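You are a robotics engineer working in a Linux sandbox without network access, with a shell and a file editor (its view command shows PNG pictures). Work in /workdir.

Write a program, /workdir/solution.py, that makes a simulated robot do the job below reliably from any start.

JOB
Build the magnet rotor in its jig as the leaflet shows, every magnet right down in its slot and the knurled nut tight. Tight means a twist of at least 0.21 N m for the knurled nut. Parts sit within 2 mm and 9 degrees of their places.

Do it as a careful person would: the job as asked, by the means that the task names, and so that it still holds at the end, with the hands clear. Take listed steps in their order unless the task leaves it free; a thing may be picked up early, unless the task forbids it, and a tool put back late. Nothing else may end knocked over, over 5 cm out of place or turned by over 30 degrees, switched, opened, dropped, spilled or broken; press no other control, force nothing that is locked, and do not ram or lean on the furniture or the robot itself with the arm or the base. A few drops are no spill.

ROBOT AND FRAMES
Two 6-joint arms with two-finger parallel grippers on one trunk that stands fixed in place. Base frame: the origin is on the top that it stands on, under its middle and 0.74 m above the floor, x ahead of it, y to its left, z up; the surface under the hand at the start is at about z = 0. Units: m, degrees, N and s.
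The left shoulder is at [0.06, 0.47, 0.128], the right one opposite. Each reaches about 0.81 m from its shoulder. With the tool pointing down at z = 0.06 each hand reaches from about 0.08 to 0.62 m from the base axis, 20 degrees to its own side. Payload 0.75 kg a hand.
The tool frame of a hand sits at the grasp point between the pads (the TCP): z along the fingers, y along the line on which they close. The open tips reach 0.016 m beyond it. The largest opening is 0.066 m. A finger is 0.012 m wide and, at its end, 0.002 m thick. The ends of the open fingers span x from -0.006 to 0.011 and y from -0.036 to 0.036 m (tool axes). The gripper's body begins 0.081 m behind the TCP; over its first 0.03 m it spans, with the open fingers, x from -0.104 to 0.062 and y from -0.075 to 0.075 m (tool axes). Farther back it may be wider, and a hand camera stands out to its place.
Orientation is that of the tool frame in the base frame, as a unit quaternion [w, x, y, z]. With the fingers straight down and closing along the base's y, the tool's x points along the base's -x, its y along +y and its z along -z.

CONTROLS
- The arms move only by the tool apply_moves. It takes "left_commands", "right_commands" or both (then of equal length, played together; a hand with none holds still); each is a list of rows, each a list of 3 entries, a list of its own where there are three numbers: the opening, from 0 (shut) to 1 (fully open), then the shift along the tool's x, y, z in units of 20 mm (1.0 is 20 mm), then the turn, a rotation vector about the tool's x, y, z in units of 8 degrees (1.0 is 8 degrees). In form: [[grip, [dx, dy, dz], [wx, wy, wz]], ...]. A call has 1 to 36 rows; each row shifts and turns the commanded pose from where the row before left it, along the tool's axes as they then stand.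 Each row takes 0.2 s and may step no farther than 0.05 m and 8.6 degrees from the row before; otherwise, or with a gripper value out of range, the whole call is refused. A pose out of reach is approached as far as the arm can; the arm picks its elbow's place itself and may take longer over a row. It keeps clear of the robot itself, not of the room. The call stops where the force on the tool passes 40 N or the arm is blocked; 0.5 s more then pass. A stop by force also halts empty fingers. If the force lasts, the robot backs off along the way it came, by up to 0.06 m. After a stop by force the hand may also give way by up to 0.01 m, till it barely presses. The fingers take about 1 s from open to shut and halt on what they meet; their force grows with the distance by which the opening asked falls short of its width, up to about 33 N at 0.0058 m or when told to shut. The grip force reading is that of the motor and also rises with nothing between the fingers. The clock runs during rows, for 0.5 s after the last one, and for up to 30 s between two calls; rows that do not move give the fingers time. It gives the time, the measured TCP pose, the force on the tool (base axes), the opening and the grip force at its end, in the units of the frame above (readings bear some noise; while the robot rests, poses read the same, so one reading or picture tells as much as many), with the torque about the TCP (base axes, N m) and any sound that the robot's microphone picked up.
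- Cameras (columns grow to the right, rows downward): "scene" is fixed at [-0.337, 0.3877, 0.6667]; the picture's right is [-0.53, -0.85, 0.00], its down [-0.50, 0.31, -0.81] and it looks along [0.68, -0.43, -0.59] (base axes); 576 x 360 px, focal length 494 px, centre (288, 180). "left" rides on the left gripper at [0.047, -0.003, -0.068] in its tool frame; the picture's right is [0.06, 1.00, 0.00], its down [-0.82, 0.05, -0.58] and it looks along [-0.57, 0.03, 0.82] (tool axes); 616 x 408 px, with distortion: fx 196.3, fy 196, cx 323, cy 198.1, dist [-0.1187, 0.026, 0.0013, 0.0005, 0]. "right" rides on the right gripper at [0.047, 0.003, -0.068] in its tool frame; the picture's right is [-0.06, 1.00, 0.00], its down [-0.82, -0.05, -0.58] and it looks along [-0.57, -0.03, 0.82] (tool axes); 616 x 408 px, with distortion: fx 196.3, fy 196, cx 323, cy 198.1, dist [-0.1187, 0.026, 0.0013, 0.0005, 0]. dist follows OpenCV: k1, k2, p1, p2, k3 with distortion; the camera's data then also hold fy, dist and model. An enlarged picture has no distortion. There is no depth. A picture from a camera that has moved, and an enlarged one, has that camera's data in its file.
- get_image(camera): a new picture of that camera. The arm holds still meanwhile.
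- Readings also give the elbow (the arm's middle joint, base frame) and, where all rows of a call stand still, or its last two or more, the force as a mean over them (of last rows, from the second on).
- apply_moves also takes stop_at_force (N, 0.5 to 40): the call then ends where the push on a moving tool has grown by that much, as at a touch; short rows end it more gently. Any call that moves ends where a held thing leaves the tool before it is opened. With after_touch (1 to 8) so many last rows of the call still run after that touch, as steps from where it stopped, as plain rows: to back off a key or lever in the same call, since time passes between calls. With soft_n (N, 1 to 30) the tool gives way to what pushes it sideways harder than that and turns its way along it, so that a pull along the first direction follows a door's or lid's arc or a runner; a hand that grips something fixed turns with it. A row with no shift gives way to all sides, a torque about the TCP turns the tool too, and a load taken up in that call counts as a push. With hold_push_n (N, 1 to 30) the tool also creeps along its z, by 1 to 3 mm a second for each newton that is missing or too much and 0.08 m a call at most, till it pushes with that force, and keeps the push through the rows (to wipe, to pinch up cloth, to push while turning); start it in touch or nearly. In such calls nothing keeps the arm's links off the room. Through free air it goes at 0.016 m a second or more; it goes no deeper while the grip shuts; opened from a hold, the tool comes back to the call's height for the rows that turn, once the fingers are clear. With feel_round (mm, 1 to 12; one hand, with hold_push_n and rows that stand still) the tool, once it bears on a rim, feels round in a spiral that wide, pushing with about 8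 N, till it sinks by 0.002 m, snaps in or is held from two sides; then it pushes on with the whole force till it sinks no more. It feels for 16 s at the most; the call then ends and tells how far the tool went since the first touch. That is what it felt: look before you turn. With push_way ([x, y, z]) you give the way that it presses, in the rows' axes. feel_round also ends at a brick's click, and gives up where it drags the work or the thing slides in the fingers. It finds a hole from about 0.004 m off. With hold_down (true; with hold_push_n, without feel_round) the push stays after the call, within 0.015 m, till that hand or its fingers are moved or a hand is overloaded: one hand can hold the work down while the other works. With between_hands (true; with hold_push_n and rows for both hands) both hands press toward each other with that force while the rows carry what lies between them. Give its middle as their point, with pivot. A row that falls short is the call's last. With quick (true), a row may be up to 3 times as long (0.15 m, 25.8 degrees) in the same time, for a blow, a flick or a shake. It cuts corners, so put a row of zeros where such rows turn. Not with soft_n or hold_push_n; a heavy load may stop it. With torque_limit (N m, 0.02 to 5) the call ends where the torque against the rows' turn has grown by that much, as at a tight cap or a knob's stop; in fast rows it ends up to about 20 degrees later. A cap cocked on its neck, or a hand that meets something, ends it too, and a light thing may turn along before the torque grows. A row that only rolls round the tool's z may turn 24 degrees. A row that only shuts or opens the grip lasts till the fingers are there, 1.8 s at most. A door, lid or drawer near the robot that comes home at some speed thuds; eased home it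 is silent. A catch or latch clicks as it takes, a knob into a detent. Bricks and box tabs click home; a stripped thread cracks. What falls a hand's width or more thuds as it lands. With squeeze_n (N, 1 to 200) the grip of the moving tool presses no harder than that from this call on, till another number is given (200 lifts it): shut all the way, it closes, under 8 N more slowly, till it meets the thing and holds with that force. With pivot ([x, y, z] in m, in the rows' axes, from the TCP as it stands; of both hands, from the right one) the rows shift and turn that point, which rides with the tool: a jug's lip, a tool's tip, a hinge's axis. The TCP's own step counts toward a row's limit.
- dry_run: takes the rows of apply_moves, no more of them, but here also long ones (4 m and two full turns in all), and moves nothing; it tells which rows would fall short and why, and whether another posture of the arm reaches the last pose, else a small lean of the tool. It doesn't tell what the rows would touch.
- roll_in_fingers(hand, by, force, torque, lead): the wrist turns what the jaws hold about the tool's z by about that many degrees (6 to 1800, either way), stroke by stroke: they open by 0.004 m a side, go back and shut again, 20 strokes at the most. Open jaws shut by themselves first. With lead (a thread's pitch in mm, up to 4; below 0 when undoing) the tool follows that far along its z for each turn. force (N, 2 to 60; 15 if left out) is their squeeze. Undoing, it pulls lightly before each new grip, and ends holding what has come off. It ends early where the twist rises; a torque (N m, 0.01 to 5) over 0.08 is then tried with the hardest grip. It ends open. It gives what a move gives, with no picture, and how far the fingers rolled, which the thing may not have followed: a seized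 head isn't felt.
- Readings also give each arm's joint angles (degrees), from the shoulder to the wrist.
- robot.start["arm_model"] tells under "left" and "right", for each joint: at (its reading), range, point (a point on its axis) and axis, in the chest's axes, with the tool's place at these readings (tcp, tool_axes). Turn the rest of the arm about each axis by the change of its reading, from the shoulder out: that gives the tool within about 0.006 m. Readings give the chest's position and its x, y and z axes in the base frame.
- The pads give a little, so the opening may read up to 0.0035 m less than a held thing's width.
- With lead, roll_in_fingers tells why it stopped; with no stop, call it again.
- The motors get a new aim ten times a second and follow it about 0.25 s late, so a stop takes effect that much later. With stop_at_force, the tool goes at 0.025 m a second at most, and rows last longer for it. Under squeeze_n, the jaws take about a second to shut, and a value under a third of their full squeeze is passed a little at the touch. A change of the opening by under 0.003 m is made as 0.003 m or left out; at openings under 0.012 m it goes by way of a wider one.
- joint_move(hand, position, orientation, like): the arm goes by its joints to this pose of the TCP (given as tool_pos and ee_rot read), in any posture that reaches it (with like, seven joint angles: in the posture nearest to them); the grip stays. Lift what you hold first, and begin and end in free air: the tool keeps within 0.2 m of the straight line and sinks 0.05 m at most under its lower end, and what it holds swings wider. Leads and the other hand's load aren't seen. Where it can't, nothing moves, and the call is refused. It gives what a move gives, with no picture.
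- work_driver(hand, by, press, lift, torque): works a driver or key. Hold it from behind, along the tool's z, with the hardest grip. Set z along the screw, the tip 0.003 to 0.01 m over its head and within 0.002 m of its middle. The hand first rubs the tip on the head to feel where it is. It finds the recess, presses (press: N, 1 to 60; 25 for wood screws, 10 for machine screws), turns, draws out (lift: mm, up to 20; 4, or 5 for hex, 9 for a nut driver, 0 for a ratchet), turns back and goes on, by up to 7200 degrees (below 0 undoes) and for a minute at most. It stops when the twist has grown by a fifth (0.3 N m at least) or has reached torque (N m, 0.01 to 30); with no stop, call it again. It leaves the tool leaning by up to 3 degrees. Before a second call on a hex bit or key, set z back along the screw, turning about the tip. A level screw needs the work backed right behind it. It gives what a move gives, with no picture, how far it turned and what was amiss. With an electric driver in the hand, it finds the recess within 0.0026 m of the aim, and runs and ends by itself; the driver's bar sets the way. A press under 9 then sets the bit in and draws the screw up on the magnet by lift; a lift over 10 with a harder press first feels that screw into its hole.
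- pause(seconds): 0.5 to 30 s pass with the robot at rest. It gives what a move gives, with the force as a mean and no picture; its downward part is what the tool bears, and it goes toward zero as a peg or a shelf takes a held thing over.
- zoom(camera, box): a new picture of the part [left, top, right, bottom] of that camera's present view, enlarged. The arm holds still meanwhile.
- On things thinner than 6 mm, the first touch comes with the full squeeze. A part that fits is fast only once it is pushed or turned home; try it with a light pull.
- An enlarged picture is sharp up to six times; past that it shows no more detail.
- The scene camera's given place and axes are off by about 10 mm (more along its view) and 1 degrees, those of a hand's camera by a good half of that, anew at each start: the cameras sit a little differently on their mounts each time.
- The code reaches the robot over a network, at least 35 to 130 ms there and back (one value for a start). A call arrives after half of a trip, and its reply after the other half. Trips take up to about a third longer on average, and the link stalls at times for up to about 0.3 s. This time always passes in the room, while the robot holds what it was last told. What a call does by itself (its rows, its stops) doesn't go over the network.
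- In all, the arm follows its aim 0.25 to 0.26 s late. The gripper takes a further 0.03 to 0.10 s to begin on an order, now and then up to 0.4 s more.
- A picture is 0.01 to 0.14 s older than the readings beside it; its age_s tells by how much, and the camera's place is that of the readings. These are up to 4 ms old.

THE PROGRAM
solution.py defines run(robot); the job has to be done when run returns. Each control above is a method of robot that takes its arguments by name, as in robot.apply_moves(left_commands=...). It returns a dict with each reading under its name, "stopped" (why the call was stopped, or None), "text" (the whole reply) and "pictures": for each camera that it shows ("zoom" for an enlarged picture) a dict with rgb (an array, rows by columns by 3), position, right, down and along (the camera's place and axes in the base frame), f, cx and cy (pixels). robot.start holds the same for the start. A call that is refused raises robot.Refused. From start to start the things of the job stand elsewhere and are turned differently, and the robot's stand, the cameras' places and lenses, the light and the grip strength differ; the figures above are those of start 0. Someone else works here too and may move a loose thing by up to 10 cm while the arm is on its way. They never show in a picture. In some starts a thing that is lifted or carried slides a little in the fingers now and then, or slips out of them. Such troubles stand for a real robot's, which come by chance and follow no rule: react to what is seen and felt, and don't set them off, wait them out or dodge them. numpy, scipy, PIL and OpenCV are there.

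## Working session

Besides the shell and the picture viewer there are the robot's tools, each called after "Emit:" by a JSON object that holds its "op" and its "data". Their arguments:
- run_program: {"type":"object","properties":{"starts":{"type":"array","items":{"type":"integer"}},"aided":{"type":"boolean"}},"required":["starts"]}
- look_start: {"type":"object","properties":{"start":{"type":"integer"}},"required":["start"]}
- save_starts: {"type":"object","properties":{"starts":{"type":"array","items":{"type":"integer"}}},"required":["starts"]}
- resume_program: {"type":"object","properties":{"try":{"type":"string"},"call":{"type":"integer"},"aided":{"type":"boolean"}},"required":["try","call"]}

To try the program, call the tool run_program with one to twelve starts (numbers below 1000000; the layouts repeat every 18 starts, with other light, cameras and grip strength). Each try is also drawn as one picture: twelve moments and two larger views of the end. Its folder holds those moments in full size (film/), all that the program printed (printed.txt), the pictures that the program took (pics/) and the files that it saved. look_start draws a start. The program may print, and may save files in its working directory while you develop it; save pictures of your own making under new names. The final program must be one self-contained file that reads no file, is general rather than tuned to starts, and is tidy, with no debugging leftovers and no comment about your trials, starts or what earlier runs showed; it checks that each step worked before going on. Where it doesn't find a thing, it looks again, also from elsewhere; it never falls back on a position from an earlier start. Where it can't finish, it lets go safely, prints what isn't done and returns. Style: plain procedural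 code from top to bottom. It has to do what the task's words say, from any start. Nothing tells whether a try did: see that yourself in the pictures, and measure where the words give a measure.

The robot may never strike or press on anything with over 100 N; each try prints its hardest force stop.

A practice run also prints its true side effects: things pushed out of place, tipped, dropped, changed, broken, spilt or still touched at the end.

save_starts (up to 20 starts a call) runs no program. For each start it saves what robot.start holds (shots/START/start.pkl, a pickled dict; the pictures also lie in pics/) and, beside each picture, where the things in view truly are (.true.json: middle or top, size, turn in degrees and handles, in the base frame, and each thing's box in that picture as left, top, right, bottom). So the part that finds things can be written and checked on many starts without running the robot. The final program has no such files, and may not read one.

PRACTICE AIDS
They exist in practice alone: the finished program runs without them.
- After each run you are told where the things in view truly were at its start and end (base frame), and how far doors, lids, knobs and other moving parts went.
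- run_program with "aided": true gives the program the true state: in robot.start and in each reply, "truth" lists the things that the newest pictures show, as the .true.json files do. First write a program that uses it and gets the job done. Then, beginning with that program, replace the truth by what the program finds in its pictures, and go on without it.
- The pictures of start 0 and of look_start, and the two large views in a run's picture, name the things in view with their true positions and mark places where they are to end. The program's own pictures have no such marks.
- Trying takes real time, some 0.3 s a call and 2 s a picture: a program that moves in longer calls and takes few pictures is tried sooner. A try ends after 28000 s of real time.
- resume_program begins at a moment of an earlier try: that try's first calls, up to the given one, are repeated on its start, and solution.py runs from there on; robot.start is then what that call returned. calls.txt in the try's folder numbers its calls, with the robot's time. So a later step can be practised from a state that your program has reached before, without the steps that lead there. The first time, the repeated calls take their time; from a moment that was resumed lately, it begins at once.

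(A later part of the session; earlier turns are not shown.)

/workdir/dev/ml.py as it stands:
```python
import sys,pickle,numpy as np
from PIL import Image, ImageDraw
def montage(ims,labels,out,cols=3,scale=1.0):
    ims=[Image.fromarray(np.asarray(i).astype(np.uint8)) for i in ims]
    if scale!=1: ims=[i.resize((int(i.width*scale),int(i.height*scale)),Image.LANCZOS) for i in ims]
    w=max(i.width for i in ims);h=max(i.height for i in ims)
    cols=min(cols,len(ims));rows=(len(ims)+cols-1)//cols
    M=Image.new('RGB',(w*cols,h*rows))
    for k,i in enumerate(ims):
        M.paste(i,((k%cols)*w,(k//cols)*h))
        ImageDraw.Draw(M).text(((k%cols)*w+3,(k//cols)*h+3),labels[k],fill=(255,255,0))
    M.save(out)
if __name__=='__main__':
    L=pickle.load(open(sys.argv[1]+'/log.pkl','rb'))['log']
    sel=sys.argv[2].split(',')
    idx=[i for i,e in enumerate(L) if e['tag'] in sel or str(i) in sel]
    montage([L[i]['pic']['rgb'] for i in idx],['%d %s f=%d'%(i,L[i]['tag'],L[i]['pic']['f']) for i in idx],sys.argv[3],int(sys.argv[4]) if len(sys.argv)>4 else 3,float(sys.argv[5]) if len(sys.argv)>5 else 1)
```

Emit:
{"op": "run_program", "data": {"starts": [216,222,228,231]}}

```text
start 216: the program ran to its end; ended at 292 s after 153 calls; force stops 0; side effects: none; picture: runs/049_start216/film.png
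truly, at the start (base frame, m): rotor shaft middle [0.216, -0.08, 0.042], turned -101.0 degrees; brass end plate middle [0.35, 0.309, 0.018], turned -90.0 degrees; brass end plate middle [0.35, 0.221, 0.018], turned -90.0 degrees; slotted rotor core middle [0.436, 0.269, 0.015], turned -115.0 degrees; wide magnet middle [0.343, -0.109, 0.019], turned -90.0 degrees; wide magnet middle [0.343, -0.153, 0.019], turned -90.0 degrees; wide magnet middle [0.343, -0.197, 0.019], turned -90.0 degrees; wide magnet middle [0.343, -0.241, 0.019], turned -90.0 degrees; narrow magnet middle [0.283, -0.109, 0.019], turned -90.0 degrees; narrow magnet middle [0.283, -0.153, 0.019], turned -90.0 degrees; narrow magnet middle [0.283, -0.197, 0.019], turned -90.0 degrees; narrow magnet middle [0.283, -0.241, 0.019], turned -90.0 degrees; knurled nut middle [0.266, 0.314, 0.008], turned 48.0 degrees; leaflet middle [0.552, -0.047, 0.133], turned -74.0 degrees
truly, at the end (base frame, m): rotor shaft middle [0.285, 0.05, 0.05], turned -88.0 degrees; brass end plate middle [0.35, 0.309, 0.018], turned -90.0 degrees; brass end plate middle [0.35, 0.221, 0.018], turned -90.0 degrees; slotted rotor core middle [0.436, 0.269, 0.015], turned -115.0 degrees; wide magnet middle [0.343, -0.109, 0.019], turned -90.0 degrees; wide magnet middle [0.343, -0.153, 0.019], turned -90.0 degrees; wide magnet middle [0.343, -0.197, 0.019], turned -90.0 degrees; wide magnet middle [0.343, -0.241, 0.019], turned -90.0 degrees; narrow magnet middle [0.283, -0.109, 0.019], turned -90.0 degrees; narrow magnet middle [0.283, -0.153, 0.019], turned -90.0 degrees; narrow magnet middle [0.283, -0.197, 0.019], turned -90.0 degrees; narrow magnet middle [0.283, -0.241, 0.019], turned -90.0 degrees; knurled nut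 middle [0.266, 0.314, 0.008], turned 48.0 degrees
CHECKPOINT s1 call 152 t 287.1
[153 292s] ALL DONE

start 222: the program ran to its end; ended at 1045 s after 632 calls; force stops 0; side effects: none; picture: runs/049_start222/film.png
truly, at the start (base frame, m): rotor shaft middle [0.358, 0.019, 0.042], turned -21.0 degrees; brass end plate middle [0.35, 0.309, 0.018], turned -90.0 degrees; brass end plate middle [0.35, 0.221, 0.018], turned -90.0 degrees; slotted rotor core middle [0.242, 0.447, 0.015], turned -65.0 degrees; wide magnet middle [0.343, -0.109, 0.019], turned -90.0 degrees; wide magnet middle [0.343, -0.153, 0.019], turned -90.0 degrees; wide magnet middle [0.343, -0.197, 0.019], turned -90.0 degrees; wide magnet middle [0.343, -0.241, 0.019], turned -90.0 degrees; narrow magnet middle [0.283, -0.109, 0.019], turned -90.0 degrees; narrow magnet middle [0.283, -0.153, 0.019], turned -90.0 degrees; narrow magnet middle [0.283, -0.197, 0.019], turned -90.0 degrees; narrow magnet middle [0.283, -0.241, 0.019], turned -90.0 degrees; knurled nut middle [0.211, 0.156, 0.015], turned 130.0 degrees; leaflet middle [0.607, -0.035, 0.133], turned -94.0 degrees
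truly, at the end (base frame, m): rotor shaft middle [0.078, 0.156, 0.009], turned 39.0 degrees; brass end plate middle [0.35, 0.309, 0.018], turned -90.0 degrees; brass end plate middle [0.35, 0.221, 0.018], turned -90.0 degrees; slotted rotor core middle [0.242, 0.447, 0.015], turned -65.0 degrees; wide magnet middle [0.343, -0.109, 0.019], turned -90.0 degrees; wide magnet middle [0.343, -0.153, 0.019], turned -90.0 degrees; wide magnet middle [0.343, -0.197, 0.019], turned -90.0 degrees; wide magnet middle [0.343, -0.241, 0.019], turned -90.0 degrees; narrow magnet middle [0.283, -0.109, 0.019], turned -90.0 degrees; narrow magnet middle [0.283, -0.153, 0.019], turned -90.0 degrees; narrow magnet middle [0.283, -0.197, 0.019], turned -90.0 degrees; narrow magnet middle [0.283, -0.241, 0.019], turned -90.0 degrees; knurled nut middle [0.211, 0.156, 0.015], turned 130.0 degrees
    raise Unfinished("the " + shape["name"] + " isn't in its place")
<run_path>.Unfinished: the shaft isn't in its place

start 228: the program ran to its end; ended at 316 s after 167 calls; force stops 0; side effects: none; picture: runs/049_start228/film.png
truly, at the start (base frame, m): rotor shaft middle [0.143, 0.366, 0.042], turned 66.0 degrees; brass end plate middle [0.3, 0.309, 0.018], turned -90.0 degrees; brass end plate middle [0.3, 0.221, 0.018], turned -90.0 degrees; slotted rotor core middle [0.36, 0.009, 0.015], turned 51.0 degrees; wide magnet middle [0.293, -0.109, 0.019], turned -90.0 degrees; wide magnet middle [0.293, -0.153, 0.019], turned -90.0 degrees; wide magnet middle [0.293, -0.197, 0.019], turned -90.0 degrees; wide magnet middle [0.293, -0.241, 0.019], turned -90.0 degrees; narrow magnet middle [0.233, -0.109, 0.019], turned -90.0 degrees; narrow magnet middle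 [0.233, -0.153, 0.019], turned -90.0 degrees; narrow magnet middle [0.233, -0.197, 0.019], turned -90.0 degrees; narrow magnet middle [0.233, -0.241, 0.019], turned -90.0 degrees; knurled nut middle [0.174, 0.109, 0.008], turned 18.0 degrees; leaflet middle [0.541, 0.079, 0.133], turned -86.0 degrees
truly, at the end (base frame, m): rotor shaft middle [0.235, 0.05, 0.05], turned -91.0 degrees; brass end plate middle [0.3, 0.309, 0.018], turned -90.0 degrees; brass end plate middle [0.3, 0.221, 0.018], turned -90.0 degrees; slotted rotor core middle [0.36, 0.009, 0.015], turned 51.0 degrees; wide magnet middle [0.293, -0.109, 0.019], turned -90.0 degrees; wide magnet middle [0.293, -0.153, 0.019], turned -90.0 degrees; wide magnet middle [0.293, -0.197, 0.019], turned -90.0 degrees; wide magnet middle [0.293, -0.241, 0.019], turned -90.0 degrees; narrow magnet middle [0.233, -0.109, 0.019], turned -90.0 degrees; narrow magnet middle [0.233, -0.153, 0.019], turned -90.0 degrees; narrow magnet middle [0.233, -0.197, 0.019], turned -90.0 degrees; narrow magnet middle [0.233, -0.241, 0.019], turned -90.0 degrees; knurled nut middle [0.174, 0.109, 0.008], turned 18.0 degrees
CHECKPOINT s1 call 166 t 308.5
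[167 316s] ALL DONE

start 231: the program ran to its end; ended at 561 s after 310 calls; force stops 0; side effects: none; picture: runs/049_start231/film.png
truly, at the start (base frame, m): rotor shaft middle [0.053, 0.072, 0.042], turned -52.0 degrees; brass end plate middle [0.25, 0.359, 0.018], turned -90.0 degrees; brass end plate middle [0.25, 0.271, 0.018], turned -90.0 degrees; slotted rotor core middle [0.205, 0.483, 0.015], turned 97.0 degrees; wide magnet middle [0.243, -0.059, 0.019], turned -90.0 degrees; wide magnet middle [0.243, -0.103, 0.019], turned -90.0 degrees; wide magnet middle [0.243, -0.147, 0.019], turned -90.0 degrees; wide magnet middle [0.243, -0.191, 0.019], turned -90.0 degrees; narrow magnet middle [0.183, -0.059, 0.019], turned -90.0 degrees; narrow magnet middle [0.183, -0.103, 0.019], turned -90.0 degrees; narrow magnet middle [0.183, -0.147, 0.019], turned -90.0 degrees; narrow magnet middle [0.183, -0.191, 0.019], turned -90.0 degrees; leaflet middle [0.472, 0.18, 0.133], turned -94.0 degrees
truly, at the end (base frame, m): rotor shaft middle [0.185, 0.1, 0.05], turned 89.0 degrees; brass end plate middle [0.25, 0.359, 0.018], turned -90.0 degrees; brass end plate middle [0.25, 0.271, 0.018], turned -90.0 degrees; slotted rotor core middle [0.205, 0.483, 0.015], turned 97.0 degrees; wide magnet middle [0.243, -0.059, 0.019], turned -90.0 degrees; wide magnet middle [0.243, -0.103, 0.019], turned -90.0 degrees; wide magnet middle [0.243, -0.147, 0.019], turned -90.0 degrees; wide magnet middle [0.243, -0.191, 0.019], turned -90.0 degrees; narrow magnet middle [0.183, -0.059, 0.019], turned -90.0 degrees; narrow magnet middle [0.183, -0.103, 0.019], turned -90.0 degrees; narrow magnet middle [0.183, -0.147, 0.019], turned -90.0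 degrees; narrow magnet middle [0.183, -0.191, 0.019], turned -90.0 degrees; knurled nut middle [0.063, 0.151, 0.008], turned 106.0 degrees; leaflet middle [0.472, 0.18, 0.133], turned -94.0 degrees
CHECKPOINT s1 call 309 t 554.1
[310 561s] ALL DONE
```

```bash
cd /workdir; cat runs/049_start222/out.txt | cut -c1-230 | head -150
```

```text
[0 0s] ===== finding the jig cpu 0
[33 58s] calibrated 11 1.00 0.15
[63 114s] calibrated 11 1.00 0.26
CHECKPOINT s0 call 100 t 169.4
[100 169s] ===== the shaft cpu 10
[100 169s] candidates shaft 0.66(363,22,45 t0) 0.50(288,-149,39 t0) 0.43(232,463,42 t0) 0.39(240,467,39 t0) 0.38(217,157,39 t0)
[104 185s] confirm shaft [365.86  21.12  40.73] tilt 0 score 0.89 share 0.89
[104 185s] plan shaft left True cost 1.4 w 10.7 [ -3.69 -19.78 -21.02 366.82  20.75  35.18] [-15.63 -15.73 -88.66 291.66  51.96  43.18]
[115 200s] shut [  0.22   0.15   0.47] w 9.9
[116 202s] post [-96.10 -80.64 -61.22 260.47 -129.59 216.88]
     0.45/0.42
[123 218s] in hand shaft 0.53 [  1.67  -2.15   4.69   1.49  -0.53  -2.75]
     aim -0.1,0.3 18:0.3,-1.1,2.7 12:0.7,-3.6,7.1
[128 224s] peck BLOCKED
     0.41/0.37
[131 227s] in hand shaft 0.65 [ -0.36   3.86   0.72   0.39  -0.43  -1.86]
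     aim 0.8,1.0 aim 1.0,0.1 aim 0.7,0.4 18:1.8,-2.2,5.4
[141 239s] peck BLOCKED
     0.39/0.37
[144 241s] in hand shaft 0.57 [  0.89   1.72  -0.21   3.45   0.07   1.29]
     aim -0.5,-1.0 aim 0.2,-0.1 18:0.3,-1.2,2.5 12:0.3,-1.9,8.3
[152 252s] peck BLOCKED
     0.40/0.40
[155 254s] in hand shaft 0.43 [ -0.26   2.96   1.17  -6.61  -0.39  -2.54]
     aim 0.2,0.5 18:0.0,-0.6,6.8
[159 260s] peck BLOCKED
     0.44/0.39
[162 262s] in hand shaft 0.60 [  0.04   2.47   1.00   1.83  -0.92   0.09]
     aim -0.3,-1.3 aim -0.5,0.5 18:-0.4,-1.1,6.7
[169 271s] peck BLOCKED
     0.37/0.32
[172 273s] in hand shaft 0.61 [  0.35   2.12  -2.06   2.06   0.82   0.12]
     aim 0.1,-0.1 18:0.5,-2.4,5.6
[176 278s] peck BLOCKED
     0.44/0.39
[179 281s] in hand shaft 0.67 [ -0.58   0.02  -0.54   0.73   0.42  -0.12]
     aim 0.4,-0.6 18:0.8,-2.0,5.4
[183 286s] peck BLOCKED
     0.45/0.40
[186 288s] in hand shaft 0.62 [  0.43   1.47   0.64   0.22  -0.27   0.32]
     aim -0.2,-0.1 18:0.5,-0.6,4.8
[190 294s] peck BLOCKED
MISHAP the shaft didn't go on
[191 296s] turning place 11.759566685759523 [  0.00   0.00  60.00 150.00 220.00   0.00]
     0.51/0.58
[195 307s] in hand shaft 0.70 [  0.45   9.49  -0.16   1.81  -0.20  -4.84]
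     2:0.1,1.6,0.5 -2:0.0,0.6,3.9 -4:0.4,0.3,5.2 z 2.0
[211 338s] on jig shaft score 0.07 share 0.09 [ -1.11  -1.35 167.49  -0.65   0.38   1.58]
[215 346s] confirm shaft [150.29 222.77  42.97] tilt 0 score 0.77 share 0.79
[215 346s] plan shaft left True cost 0.5 w 10.7 [  0.00  -0.03  60.03 150.29 222.78  35.00] [ -0.00  -0.00 -89.65 291.65  52.98  43.00]
[226 363s] shut [ -0.39  -0.31   0.16] w 9.9
[227 364s] post [-96.10 -80.64 -61.22 260.47 -129.59 216.88]
     0.36/0.36
[234 382s] in hand shaft 0.46 [ -0.10  -3.71   9.66  -1.04  -0.56  -3.09]
     aim -0.0,-0.2 18:-0.1,-1.8,3.3 12:0.3,-3.4,7.9
[239 389s] peck BLOCKED
     0.35/0.38
[242 392s] in hand shaft 0.51 [ -1.23  11.38  -0.13   7.61   0.77   1.11]
     aim 0.6,-0.3 18:-0.3,-0.3,1.2 12:0.7,-2.5,6.3
[247 399s] peck BLOCKED
     0.38/0.33
[250 401s] in hand shaft 0.61 [  0.79  -3.47  -0.89  -1.73  -1.26  -4.46]
     aim -0.2,-0.5 18:0.3,-2.1,4.8
[254 407s] peck BLOCKED
     0.34/0.29
[257 409s] in hand shaft 0.51 [  0.68  -0.13   6.52  -2.89  -0.61  -2.97]
     aim -0.5,0.7 aim 1.1,-2.0 aim -0.4,-1.5 18:-0.3,-2.7,6.4
[267 422s] peck BLOCKED
     0.29/0.32
[270 424s] in hand shaft 0.52 [ -0.27  11.91  -2.43   2.29   0.30   3.44]
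     aim -0.1,-0.0 18:0.6,-0.9,4.0
[274 429s] peck BLOCKED
     0.38/0.33
[277 431s] in hand shaft 0.60 [ -0.04   3.72   4.41   0.56  -0.17  -1.89]
     aim 0.3,0.5 18:1.5,-1.5,5.8
[281 437s] peck BLOCKED
     0.38/0.33
[284 439s] in hand shaft 0.67 [ -0.61   0.83   2.15  -0.83  -0.38  -0.90]
     aim -0.1,-0.7 18:0.2,-1.8,6.5
[288 445s] peck BLOCKED
     0.35/0.30
[291 447s] in hand shaft 0.55 [ -1.39   0.64  -2.94  -2.30  -0.75  -2.15]
     aim 1.0,-2.6 aim -0.6,0.1 18:0.8,-3.2,7.7
[298 456s] peck BLOCKED
MISHAP the shaft didn't go on
[299 458s] turning place 11.759566685759523 [  0.00   0.00  60.00 150.00 220.00   0.00]
     0.50/0.48
[303 469s] in hand shaft 0.50 [  0.41  -3.63  -0.59  -0.88  -0.61  -1.73]
     2:-0.7,0.1,-0.8 -2:0.2,0.5,-0.8 -4:0.7,0.1,-0.4 z 5.5
[319 498s] on jig shaft score 0.06 share 0.12 [  2.50  -1.44  75.08  -1.55   3.13   5.92]
[323 506s] confirm shaft [162.88 242.39  16.98] tilt 77 score 0.43 share 0.35
[327 515s] confirm shaft [166.27 248.10   9.76] tilt 96 score 0.59 share 0.71
[327 515s] turning place 11.759566685759523 [  0.00   0.00  60.00 150.00 220.00   0.00]
[327 515s] plan shaft left False cost 13.6 w 10.7 [-51.28 -22.05 -111.31 162.95 242.92   7.77] [-26.12  45.23  56.00 148.85 218.01  36.07]
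[339 542s] shut [  0.19  -0.95   0.80] w 9.9
     0.78/0.73
[344 554s] in hand shaft 0.88 [ -0.01   0.01  -0.58   0.03   0.06  -0.52]
     2:0.6,-0.0,0.4 -2:1.0,-0.7,2.0 -4:1.6,-2.4,4.6
[356 575s] confirm shaft [150.67 218.38  42.73] tilt 0 score 0.75 share 0.81
[356 575s] plan shaft left True cost 0.5 w 10.7 [ -0.01   0.00  59.95 150.67 218.37  35.00] [ -0.00  -0.00 -89.65 291.65  52.98  43.00]
[367 592s] shut [  0.82  -0.09  -0.46] w 9.9
[368 594s] post [-96.10 -80.64 -61.22 260.47 -129.59 216.88]
     0.43/0.38
[375 612s] in hand shaft 0.58 [  0.91  -2.63   3.45   2.56  -1.11  -3.26]
     aim -0.0,0.5 18:-0.1,-0.1,5.0
[379 617s] peck BLOCKED
     0.36/0.32
[382 619s] in hand shaft 0.49 [  0.35   2.39  -4.26   1.88   0.06   1.11]
     aim -0.0,0.3 18:-0.0,-0.1,3.8 12:0.6,-2.6,8.8
[387 626s] peck BLOCKED
     0.37/0.37
[390 629s] in hand shaft 0.54 [ -0.13   0.70   2.28  -0.48  -0.08  -2.46]
     aim 0.2,0.2 18:0.4,-1.6,5.4
[394 634s] peck BLOCKED
     0.41/0.36
[397 636s] in hand shaft 0.57 [ -0.61   3.88   9.03  -1.37  -0.00   1.15]
     aim -0.1,0.0 18:-0.7,-0.4,3.6 12:-0.4,-2.0,8.7
[402 643s] peck BLOCKED
     0.38/0.33
[405 646s] in hand shaft 0.57 [  0.30  -1.20  -2.20   2.09  -0.59  -1.82]
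     aim 0.9,0.2 aim 0.2,-0.2 18:0.2,-2.3,5.6
[412 654s] peck BLOCKED
     0.34/0.32
[415 656s] in hand shaft 0.50 [  0.21   0.64   9.83  -2.73  -0.24  -3.05]
     aim -0.1,-0.3 18:0.8,-3.1,6.7
[419 662s] peck BLOCKED
     0.32/0.36
[422 664s] in hand shaft 0.49 [ -0.87  12.00  -2.06   2.78   0.43   3.21]
     aim -0.6,0.7 aim 1.0,0.0 aim -0.3,0.5 18:-0.3,-0.4,3.7 12:0.1,-2.6,8.9
[433 679s] peck BLOCKED
     0.42/0.42
[436 681s] in hand shaft 0.56 [ -0.42   6.27  -0.28   1.16  -0.17  -1.90]
     aim -0.1,0.7 18:1.3,-1.4,5.3
[440 686s] peck BLOCKED
MISHAP the shaft didn't go on
[441 688s] turning place 11.759566685759523 [  0.00   0.00  60.00 150.00 220.00   0.00]
     0.46/0.49
[445 699s] in hand shaft 0.54 [  0.18  11.97   0.67  -2.07   0.06  -2.24]
     2:0.4,0.4,-0.6 -2:-0.1,0.0,1.4 -4:0.3,-1.0,3.5 z 5.5
[461 729s] on jig shaft score 0.07 share 0.09 [  1.98   0.96  83.97  -2.36   1.49   6.05]
[465 736s] confirm shaft [143.97 211.02  42.05] tilt 0 score 0.81 share 0.76
[465 736s] plan shaft left True cost 0.5 w 10.7 [  0.01   0.01 -116.33 143.97 211.02  35.00] [ -0.00  -0.00 -89.65 291.65  52.98  43.00]
[476 756s] shut [  0.46   0.10  -0.31] w 9.9
[477 758s] post [-96.10 -80.64 -61.22 260.47 -129.59 216.88]
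     0.37/0.36
[484 772s] in hand shaft 0.54 [  0.44   1.63   0.31   4.03  -0.88  -2.67]
     aim -0.3,0.4 18:0.5,-0.6,3.3 12:0.7,-2.5,8.8
[489 779s] peck BLOCKED
     0.39/0.35
[492 781s] in hand shaft 0.57 [  0.03   3.30  -0.69   0.99  -0.52  -0.97]
```

```bash
cd /workdir; for s in 216 228 231; do echo == $s; cat runs/049_start$s/out.txt | cut -c1-230; done
```

```text
== 216
[0 0s] ===== finding the jig cpu 0
[33 63s] calibrated 11 1.00 0.29
[63 124s] calibrated 11 1.00 0.15
CHECKPOINT s0 call 99 t 180.2
[99 180s] ===== the shaft cpu 10
[99 180s] candidates shaft 0.79(213,-80,39 t0) 0.44(310,95,39 t0) 0.39(408,123,40 t0) 0.37(526,-163,40 t0) 0.35(261,315,39 t0)
[104 202s] confirm shaft [214.55 -80.93  43.42] tilt 0 score 0.93 share 0.72
[104 202s] plan shaft left True cost 1.0 w 10.7 [-13.30 -10.85 -100.82 214.39 -81.70  35.11] [-11.70 -11.82 -88.85 280.95  47.99  43.10]
[116 227s] shut [ -0.61   1.18  -0.60] w 9.8
[117 228s] post [-96.10 -80.64 -61.22 247.90 -129.10 207.43]
     0.52/0.47
[124 243s] in hand shaft 0.67 [  0.94  -0.17   2.86   0.17  -0.27  -0.18]
     aim -0.1,-0.3 18:-0.4,-0.4,1.6 12:0.2,-1.5,6.3
[129 250s] peck BLOCKED
     0.50/0.45
[132 252s] in hand shaft 0.70 [  0.58   3.29  -1.04   0.18  -0.04  -1.28]
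     aim 0.6,0.6 aim 0.5,-0.1 18:-0.2,0.0,2.5 12:-0.5,0.3,1.2 7:-0.3,0.3,1.6 2:-0.5,0.1,0.5 -2:-0.3,0.2,2.9
[143 267s] peck ok
     z -0.5
[152 287s] on jig shaft score 0.61 share 0.79 [ -0.25   0.24   6.50  -0.28  -0.28   0.48]
CHECKPOINT s1 call 152 t 287.1
[153 292s] ALL DONE
== 228
[0 0s] ===== finding the jig cpu 0
[32 57s] calibrated 11 1.00 0.17
[62 112s] calibrated 11 1.00 0.24
CHECKPOINT s0 call 99 t 170.1
[99 170s] ===== the shaft cpu 10
[99 170s] candidates shaft 0.68(142,362,39 t0) 0.45(175,111,39 t0) 0.40(471,-64,40 t0) 0.39(557,-133,45 t0) 0.37(540,282,45 t0)
[103 189s] confirm shaft [145.40 363.43  42.97] tilt 0 score 0.73 share 0.81
[103 189s] turning place 32.859316451637355 [  0.00   0.00 120.00 390.00 460.00   0.00]
[103 189s] plan shaft left False cost 11.2 w 13.8 [  9.71  18.39 -55.04 144.82 364.28  35.18] [-20.91  12.07 118.57 390.51 459.11  35.18]
[114 210s] shut [  0.28  -0.34  -0.19] w 12.6
     0.78/0.73
[120 224s] in hand shaft 0.78 [  0.09  -0.44  -1.38  -0.14  -0.05  -1.06]
     2:-0.9,0.1,0.3 -2:0.2,-0.1,3.3 -4:1.5,-0.5,5.7
[132 244s] confirm shaft [388.66 459.61  44.90] tilt 0 score 0.84 share 0.65
[132 244s] plan shaft left True cost 0.5 w 10.7 [  0.02  -0.00 -91.64 388.66 459.61  35.00] [ -0.00  -0.00 -90.38 234.58  47.03  43.00]
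[143 262s] shut [  0.30  -0.38   0.17] w 9.9
[144 264s] post [-108.80 -69.31 -69.31 147.89 -127.64 206.46]
     0.41/0.37
[150 277s] in hand shaft 0.78 [ -0.20  -0.12  -1.70   1.15   0.11  -1.67]
     aim -0.3,-0.1 18:-0.0,-0.4,0.4 12:-0.2,-0.4,0.4 7:-0.1,-0.2,0.7 2:-0.0,0.1,1.6 -2:0.0,-0.2,1.8
[158 289s] peck ok
     z -0.5
[166 308s] on jig shaft score 0.57 share 0.93 [ -0.05  -0.25 177.50  -0.03   0.14   0.11]
CHECKPOINT s1 call 166 t 308.5
[167 316s] ALL DONE
== 231
[0 0s] ===== finding the jig cpu 0
[33 58s] calibrated 11 1.00 0.25
[62 114s] calibrated 11 1.00 0.19
CHECKPOINT s0 call 98 t 175.5
[98 176s] ===== the shaft cpu 9
[98 176s] candidates shaft 0.51(55,70,39 t0) 0.43(225,486,45 t0) 0.41(251,274,39 t0) 0.38(69,151,39 t0) 0.36(378,55,45 t0)
[102 198s] confirm shaft [ 56.37  72.08  42.55] tilt 0 score 0.85 share 0.82
[102 198s] turning place 59.9642016062301 [  0.00   0.00 150.00  90.00 100.00   0.00]
[102 198s] plan shaft left False cost 9.6 w 13.8 [-11.73  33.65  37.25  55.02  71.01  35.54] [-45.39  12.16 143.94  91.49  99.14  35.54]
[114 229s] shut [ -0.86   0.66  -0.42] w 12.7
     0.75/0.73
[120 246s] in hand shaft 0.64 [ -0.29   1.36  -0.22  -2.31   1.27   7.94]
     2:0.8,0.8,-0.3 -2:0.5,0.6,0.1 -4:0.6,0.7,-0.2
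[132 266s] confirm shaft [ 87.42 104.62  41.30] tilt 0 score 0.86 share 0.80
[132 266s] plan shaft left True cost 0.7 w 10.7 [ -2.59   4.55  59.16  87.29 104.39  35.01] [  3.91   3.94 -89.47 188.08 101.98  43.01]
[144 290s] shut [ -0.09  -0.11   0.12] w 9.7
[145 292s] post [-108.80 -69.31 -69.31 111.77 -63.75 199.95]
     0.21/0.22
[151 308s] in hand shaft 0.36 [  0.07   4.42   1.99   2.58  -0.14   7.40]
     aim -0.5,-0.0 18:-0.2,-0.3,0.6 12:0.2,-1.7,4.2
[156 316s] peck BLOCKED
     0.32/0.29
[159 319s] in hand shaft 0.51 [  2.00   2.83   5.84  -2.11  -1.14  -0.64]
     aim 0.1,-0.6 18:-0.1,-0.6,1.0 12:0.1,-1.9,5.3
[164 326s] peck BLOCKED
     0.39/0.34
[167 329s] in hand shaft 0.44 [  1.11  -0.10   1.04  -0.39  -0.49  -0.70]
     aim 0.4,-0.8 aim -0.4,-0.2 18:-0.4,-0.5,1.3 12:0.2,-2.7,5.6
[175 340s] peck BLOCKED
     0.38/0.34
[178 342s] in hand shaft 0.42 [  0.58   3.35   2.29   0.34  -0.25  -0.38]
     aim -0.2,-0.4 18:-0.2,-0.3,0.3 12:-0.0,-1.9,5.6
[183 350s] peck BLOCKED
     0.37/0.33
[186 352s] in hand shaft 0.44 [ -0.25  -0.98  -3.50  -0.41  -0.16  -1.86]
     aim 0.3,-0.7 18:-0.2,-0.1,1.6 12:0.5,-2.9,6.9
[191 360s] peck BLOCKED
     0.33/0.28
[194 362s] in hand shaft 0.44 [ -0.26   5.41  -3.08   0.61  -0.36  -0.69]
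     aim -0.1,1.2 aim -0.5,-0.8 aim -0.8,-0.1 18:-1.1,-0.3,1.6 12:-0.3,-2.4,6.9
[205 377s] peck BLOCKED
     0.35/0.30
[208 379s] in hand shaft 0.42 [  0.05   2.02  -4.45   0.22  -0.54  -1.19]
     aim 0.4,0.6 18:1.1,-1.3,2.3 12:1.5,-4.2,7.6
[213 387s] peck BLOCKED
     0.39/0.34
[216 390s] in hand shaft 0.42 [ -0.18   1.20  -5.24  -0.42  -0.48  -0.17]
     aim -0.5,0.5 18:-0.1,-0.8,2.4 12:0.5,-2.9,7.9
[221 397s] peck BLOCKED
MISHAP the shaft didn't go on
[222 400s] turning place 59.9642016062301 [  0.00   0.00 150.00  90.00 100.00   0.00]
     0.50/0.52
[227 417s] in hand shaft 0.75 [  0.25  18.98  -1.14   1.78   0.05   3.01]
     2:0.6,0.3,0.0 -2:0.5,0.2,0.2 -4:0.5,-0.2,2.6 z -1.0
[241 439s] on jig shaft score 0.08 share 0.17 [ -1.04  -1.51  18.88   3.04   0.10  -2.30]
[245 449s] confirm shaft [ 92.72  99.11  42.36] tilt 0 score 0.86 share 0.80
[245 449s] plan shaft left True cost 2.9 w 10.7 [  0.00   0.00 -31.98  92.72  99.11  35.00] [ -0.00  -0.00 -89.53 188.08 101.72  43.00]
[256 470s] shut [ -0.24  -0.06   0.66] w 9.7
[257 472s] post [-108.80 -69.31 -69.31 111.77 -63.75 199.95]
     0.34/0.29
[263 485s] in hand shaft 0.40 [  0.65   1.87   3.87   1.64  -0.57   2.21]
     aim -0.2,0.1 18:0.7,-0.1,1.1 12:1.2,-2.1,5.0
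[268 492s] peck BLOCKED
     0.33/0.30
[271 495s] in hand shaft 0.44 [  1.68   2.03  -2.37   0.86  -1.05   0.50]
     aim 0.1,-0.2 18:-0.0,-0.0,0.6 12:0.3,-1.3,4.2
[276 502s] peck BLOCKED
     0.34/0.33
[279 505s] in hand shaft 0.48 [ -0.73  -0.05   5.87  -2.48   0.83  -2.95]
     aim 0.0,-0.6 18:0.1,-0.5,1.7 12:0.1,-3.2,6.8
[284 512s] peck BLOCKED
     0.33/0.32
[287 515s] in hand shaft 0.60 [ -1.77   4.08  -6.60   0.64   0.54  -0.90]
     aim 0.7,0.6 aim 0.8,0.0 aim 0.4,0.5 18:0.1,-0.8,1.2 12:0.1,-1.3,-0.4 7:-0.1,-1.1,-0.1 2:0.1,-1.0,1.2 -2:-0.1,-1.0,2.1
[301 534s] peck ok
     z -0.5
[309 554s] on jig shaft score 0.44 share 0.84 [  0.06   0.03   2.74   0.19  -0.08   0.23]
CHECKPOINT s1 call 309 t 554.1
[310 561s] ALL DONE
```

View /workdir/runs/049_start222/film.png

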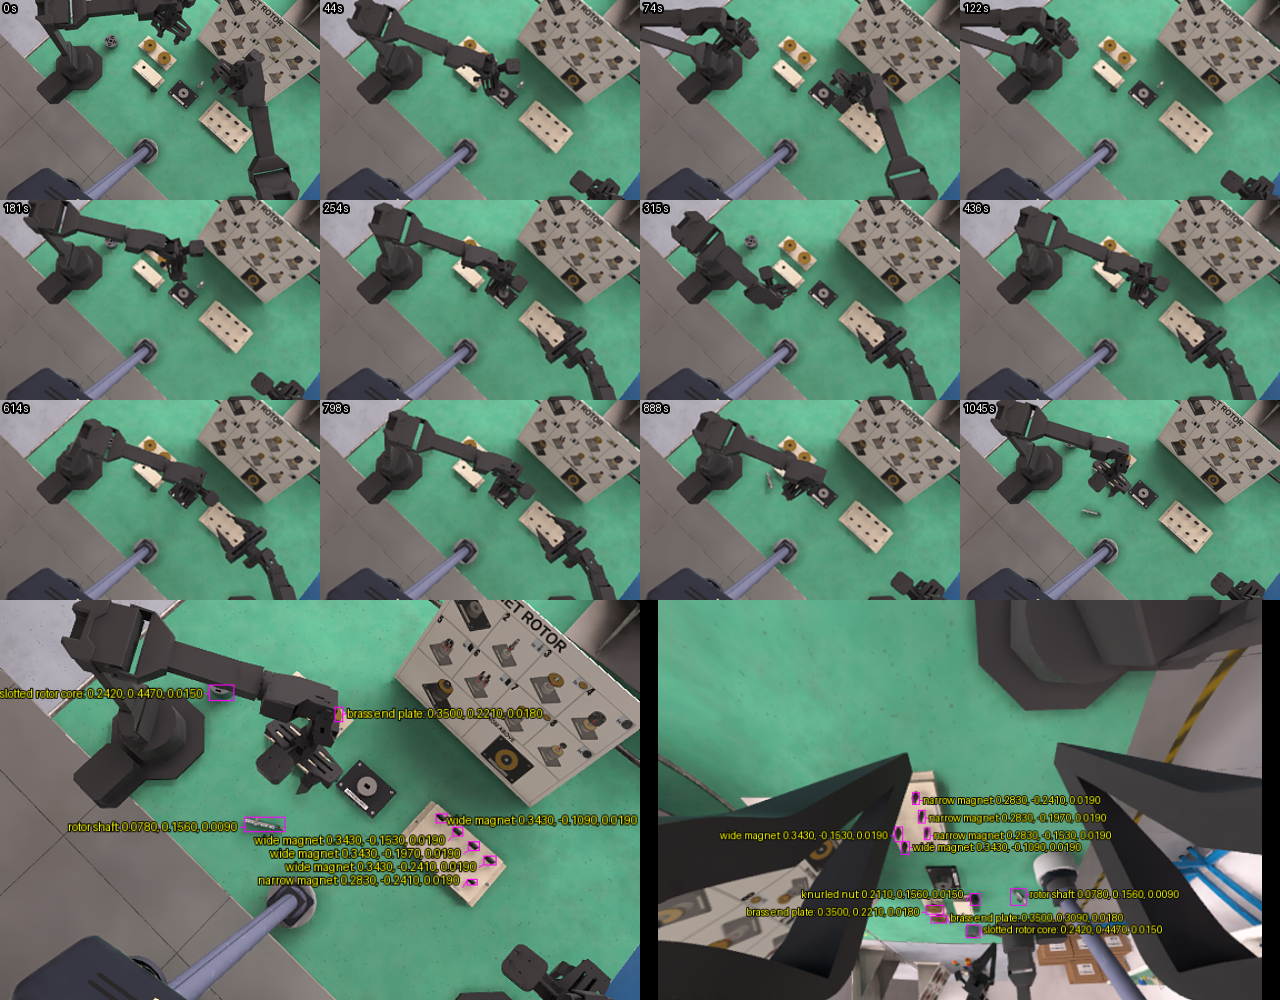

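```bash
cd /workdir/dev; cat md.py; ls ../runs/049_start222/d | grep held | head -12; python md.py 049_start222 held 4 0.5 2>&1 | tail -1
```

```text
import sys,glob,re,cv2
from ml import montage
d,sel=sys.argv[1:3];fs=sorted(glob.glob('/workdir/runs/%s/d/*.jpg'%d))
if re.match(r'^[\d,:-]+$',sel):
    idx=set()
    for p in sel.split(','):
        a=p.split(':');idx|=set(range(int(a[0]),int(a[-1])+1))
    fs=[f for f in fs if int(f.split('/')[-1].split('_')[0]) in idx]
else:fs=[f for f in fs if re.search(sel,f.split('/')[-1])]
n=len(fs);cols=int(sys.argv[3]) if len(sys.argv)>3 else 4;sc=float(sys.argv[4]) if len(sys.argv)>4 else .6
montage([cv2.imread(f)[...,::-1] for f in fs],['']*n,'/workdir/m1.png',cols,sc);print(n)
046_c123_shaft_held.jpg
047_c123_shaft_held.jpg
048_c131_shaft_held.jpg
049_c131_shaft_held.jpg
050_c144_shaft_held.jpg
051_c144_shaft_held.jpg
052_c155_shaft_held.jpg
053_c155_shaft_held.jpg
054_c162_shaft_held.jpg
055_c162_shaft_held.jpg
056_c172_shaft_held.jpg
057_c172_shaft_held.jpg
70
```

```bash
cd /workdir/dev; python md.py 049_start222 46:53 4 0.8
```

```text
8
```

View /workdir/m1.png

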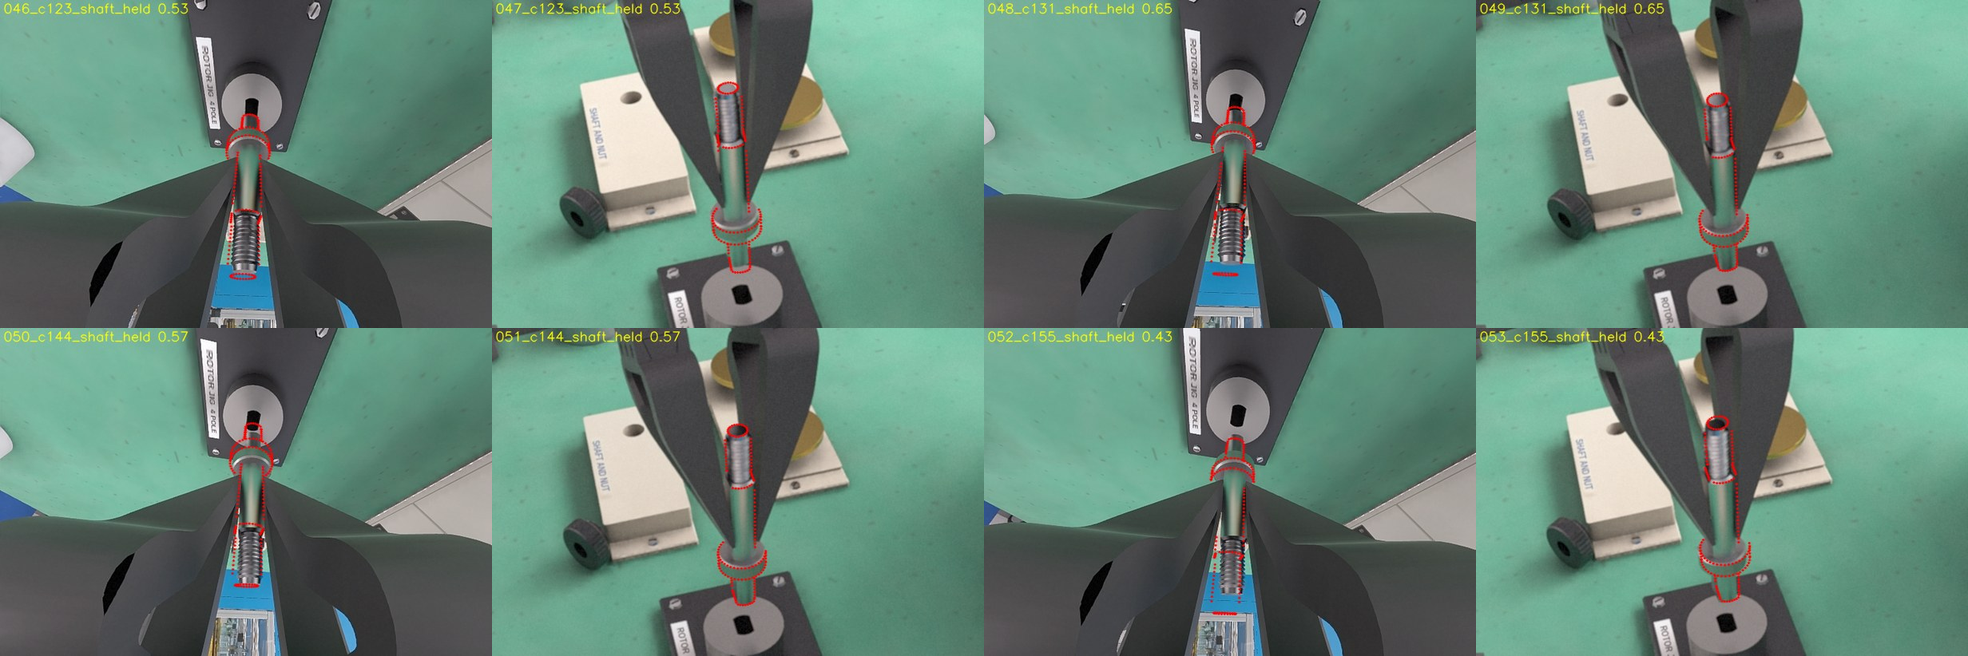

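```bash
cd /workdir/dev; grep -n "def stack_on" -A16 s_v2/i_steps.py; grep -n "def in_hand" -A20 s_v2/h_handle.py; grep -n "^SHAFT" -A5 s_v2/d_shapes.py; ls ../runs | tail -50 | tr '\n' ' '; cat rep.py
```

```text
58:def stack_on(arm, shape, H, goal, entry, end):
59-    """Put the held shaft into the jig, or another held part over the shaft."""
60-    if shape is SHAFT:
61-        post_watch(other(arm))
62-    else:
63-        make_way(arm, goal[:3, 3])
64-    for turn in TRIAL_TURNS:
65-        hover(arm, goal @ inv(H), entry + 25)
66-        views = [look_at(arm, shape, tip_pose(arm) @ H, 9)]
67-        H = in_hand(arm, shape, H, views + [look_across(arm)] if shape is SHAFT else views)
68-        if insert(arm, goal @ inv(H), turn, entry, end):
69-            return let_go(arm, 16)
70-    raise Mishap("the " + shape["name"] + " didn't go on")
71-
72-
73-def on_jig(shape, seat):
74-    """A part's pose if it is on the jig, at whatever height it hangs there."""
131:def in_hand(arm, shape, H, views):
132-    """Measure how a part sits in the fingers, where it may have slid or swivelled."""
133-    tip = tip_pose(arm)
134-    sight = unit((middle_of(shape, H) - arm["mount"][:3, 3]) * [1, 0, 1])
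135-    ways = np.array([sight, np.cross(sight, [0, 1, 0]), [0, 1, 0]])
136-    poses = [tip @ at(*depth * sight) @ ry(swivel) @ H for depth in range(-6, 7, 2) for swivel in range(-12, 13, 3)]
137-    shifts = corners_of([-0.7, 0, 0.7], np.arange(-8, 8.1, 0.3), [-0.4, 0, 0.4]) @ ways @ tip[:3, :3].T
138-    T, _ = search(views, shape, poses, shifts)
139-    T, share = fit(views, shape, T, [1, 5, 1 if len(shape["grips"]) == 4 else 5, 3, 0.5, 3], frame=tip, reaches=(7, 5, 3, 2, 2))
140-    for view in views:
141-        DEBUG(view, shape, T, share, "_held")
142-    say("in hand", shape["name"], "%.2f" % share, six(inv(tip) @ T @ inv(H)))
143-    return inv(tip) @ T if share > 0.35 else H
144-
145-
146-def let_go(arm, by, back=25):
147-    """Open by so much and draw the fingers away along their own direction."""
148-    width, arm["held"], arm["load"] = arm["held"] or arm["width"], 0, 0
149-    set_grip(arm, width + by)
150-    move(arm, tip_pose(arm) @ at(z=-back), step=5, still=0)
151-
146:SHAFT = part("shaft", [drum(7.03, 0, 20, 9.1), drum(11, 20, 26.55), drum(6.9, 26, 64.2, 10.67), drum(4.7, 64, 83.6)],
147-             radius=46, edges=shaft_edges, period=180, two_ended=False, tilts=[0], fallen=[96, 80], step=15,
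148-             colour="grey", coloured=[drum(11, 25, 26.55), drum(4.9, 64, 84)], sure=0.58, sight=22, grip_height=45,
149-             grips=[(yaw, (10.7, 13.8)[yaw % 180 > 0], 4 * (yaw % 180 > 0)) for yaw in range(0, 360, 30)])
150-PLATE = part("plate", [drum(29, 0, 4)], radius=31, edges=plate_edges, solids=[], period=0, two_ended=True,
151-             colour="brass", tilts=[0], raised=16, fallen=[15, 30], sure=0.85, grip_height=2, grips=round_grips(58))
027_start6 027_start7 028_start12 028_start15 028_start4 028_start6 028_start7 029_start3 030_start3 031_start3 032_start3 033_start3 034_start3 035_start3 036_start3 036_start8 037_start0 037_start1 037_start2 037_start4 037_start6 038_start2 039_start108 039_start111 039_start112 039_start114 039_start115 039_start117 039_start120 039_start123 039_start124 039_start125 040_start4 041_start4 042_start4 043_start216 043_start217 043_start218 043_start222 043_start228 043_start231 044_start217 045_start218 046_start217 047_start217 048_start218 049_start216 049_start222 049_start228 049_start231 import sys,glob,re
for d in sorted(glob.glob('/workdir/runs/%s_start*'%sys.argv[1]),key=lambda d:int(d.split('start')[-1])):
    L=open(d+'/out.txt').read().split('\n');o=[];
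    for l in L:
        if '=====' in l:o.append('|'+l.split('===== ')[1].split(' cpu')[0].replace('the ','').replace(' ','')[:6])
        elif 'peck ok' in l:o.append('.')
        elif ' felt ' in l:o.append('f')
        elif 'peck BLOCKED' in l:o.append('x')
        elif 'MISHAP' in l:o.append('<%s>'%l.split('MISHAP ')[1])
        elif 'stopped:' in l and 'torque grew' not in l and 'it sank and' not in l:o.append('<STOP %s>'%l.split()[1])
        elif re.search('Error|Unfinished|Refused|Not done',l):o.append('!!'+l[-70:])
        elif 'ALL DONE' in l:o.append(l)
        elif ' plan ' in l and 'False' in l:o.append('T')
    print(d.split('/')[-1],''.join(o))
```

```bash
cd /workdir/runs; for d in 03[5-9]_* 04[0-3]_*; do echo "== $d"; awk '/===== the shaft/{p=1} /===== the lower/{p=0} p' $d/out.txt 2>/dev/null | grep -E "plan shaft|in hand|peck|felt|shut" | head -7 | cut -c1-170; done
```

```text
== 035_start3
== 036_start3
== 036_start8
== 037_start0
[105 203s] plan shaft right True cost 0.5 w 10.7 [  9.92 -12.74  75.22 216.45 -80.45  42.09] [ 11.85 -11.73  90.01 283.18  49.80  50.10]
[116 220s] shut [  0.63  -0.11  -0.07] w 9.8
[121 227s] in hand shaft 0.95 [ -0.03   0.10   0.16   0.28   0.02   0.92]
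[135 245s] peck ok
== 037_start1
[103 200s] plan shaft left True cost 1.4 w 10.7 [ 10.76 -23.43  48.59 299.80  42.52  42.27] [-19.41 -19.72 -87.55 230.80  50.66  50.28]
[114 216s] shut [  0.30  -0.16   0.46] w 9.7
[119 227s] in hand shaft 0.87 [ -0.18  -0.56   0.15  -0.26   0.03  -0.84]
[127 238s] peck ok
== 037_start2
[101 184s] plan shaft left True cost 0.0 w 10.7 [ -0.01   0.02  25.55 227.61 437.54  41.99] [ -0.00  -0.00 -90.00 236.08  99.42  50.00]
[113 205s] shut [  0.01  -0.13   0.40] w 9.9
[118 214s] in hand shaft 0.94 [  0.08   0.16  -0.41  -0.97  -0.01   1.44]
[126 224s] peck ok
== 037_start4
[103 198s] plan shaft left True cost 0.1 w 10.7 [  4.27   3.71 -97.49 331.18 245.55  42.00] [  3.92   3.93 -89.82 185.69  49.92  50.01]
[114 213s] shut [ -0.55   0.22   0.16] w 9.8
[119 221s] in hand shaft 0.79 [  0.17   1.88  -1.67   0.31  -0.01   0.93]
[127 231s] peck ok
== 037_start6
[103 195s] plan shaft left True cost 0.1 w 10.7 [ -7.10   1.10 162.19 362.93  21.16  42.00] [  3.92   3.93 -89.68 289.99  52.74  50.01]
[115 218s] shut [ -0.46   0.21  -0.26] w 9.8
[120 228s] in hand shaft 0.74 [  0.94   3.32  -2.72  -4.79   0.08   6.41]
[133 245s] peck BLOCKED
[135 248s] in hand shaft 0.67 [  0.04  -5.41   7.54   3.10   0.64   0.54]
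[146 262s] peck BLOCKED
[148 265s] in hand shaft 0.46 [  0.04  -7.27  -2.41   2.52  -0.40   4.65]
== 038_start2
== 039_start108
== 039_start111
== 039_start112
== 039_start114
== 039_start115
== 039_start117
== 039_start120
== 039_start123
== 039_start124
== 039_start125
== 040_start4
== 041_start4
== 042_start4
== 043_start216
[104 212s] plan shaft left True cost 0.5 w 10.7 [-13.61 -10.62 -103.47 215.33 -81.33  42.10] [-11.69 -11.82 -88.81 282.65  48.91  50.10]
[116 238s] shut [ -0.63   0.58  -0.16] w 9.8
== 043_start217
[103 202s] plan shaft left True cost 1.4 w 10.7 [ 10.66 -23.46  48.13 302.27  42.52  42.28] [-19.40 -19.73 -87.49 231.97  50.73  50.28]
[114 219s] shut [ -0.23  -0.19   0.39] w 9.9
[121 236s] in hand shaft 0.76 [ -0.31   0.90   0.12   0.26  -0.04  -2.91]
[129 247s] peck ok
== 043_start218
[102 198s] plan shaft left True cost 4.9 w 10.7 [  0.03  -0.03  18.74 226.86 437.69  42.01] [ -0.00  -0.00 -90.01 234.44  99.72  50.00]
[114 220s] shut [  0.50   0.57   0.20] w 9.8
[121 236s] in hand shaft 0.70 [ -0.06  -1.54  -3.41   0.09  -0.03  -2.28]
[128 255s] felt [  0.33  -0.51   6.02]
[129 261s] felt [  0.23  -0.21   0.95]
[129 261s] peck ok
== 043_start222
[104 197s] plan shaft right True cost 2.7 w 10.7 [  9.68 -12.85  73.65 363.86  22.32  42.10] [ 11.81 -11.75  89.72 290.91  53.64  50.10]
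[116 221s] shut [ -0.00  -1.05  -0.07] w 13.0
[123 234s] in hand shaft 0.72 [ -0.68   0.07  -3.25  -0.38  -0.01  -1.47]
[132 262s] felt [  3.41   3.14  10.86]
[133 278s] felt [  4.99   3.04   6.45]
[134 288s] felt [  4.64  -4.56  -1.65]
[134 288s] peck ok
== 043_start228
[103 202s] plan shaft left True cost 15.4 w 13.8 [  6.50  14.05 -49.31 140.98 368.77  37.11] [-19.56   5.29 148.60 234.28  47.15  50.10]
[114 219s] shut [ -0.16  -0.34  -0.28] w 12.9
[121 237s] in hand shaft 0.62 [  0.31  -0.51  -1.11   0.91  -0.26  -3.86]
[126 255s] felt [  9.60   2.36  19.83]
[126 255s] peck BLOCKED
[133 263s] in hand shaft 0.62 [  0.46   1.18  -1.85   0.73  -0.10  -2.00]
[142 282s] felt [  7.41  -3.68  20.58]
== 043_start231
[104 210s] plan shaft left True cost 6.7 w 10.7 [-20.08  36.53  55.18  53.70  70.06  42.70] [-31.37  31.26  86.19 186.69  98.49  50.70]
[116 235s] shut [ -0.62   0.75   0.20] w 12.7
[123 249s] in hand shaft 0.61 [ -1.16  -3.38   3.95  -8.99  -1.20   0.83]
[130 275s] felt [  2.50  -2.00  10.36]
[131 287s] felt [  4.37   3.56 -11.28]
[131 287s] peck ok
[157 372s] plan shaft left True cost 31.4 w 13.8 [  5.46 -45.77  20.93 275.83  -0.03   6.98] [ 51.69  29.97 -110.85 187.83 102.41  51.07]
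```

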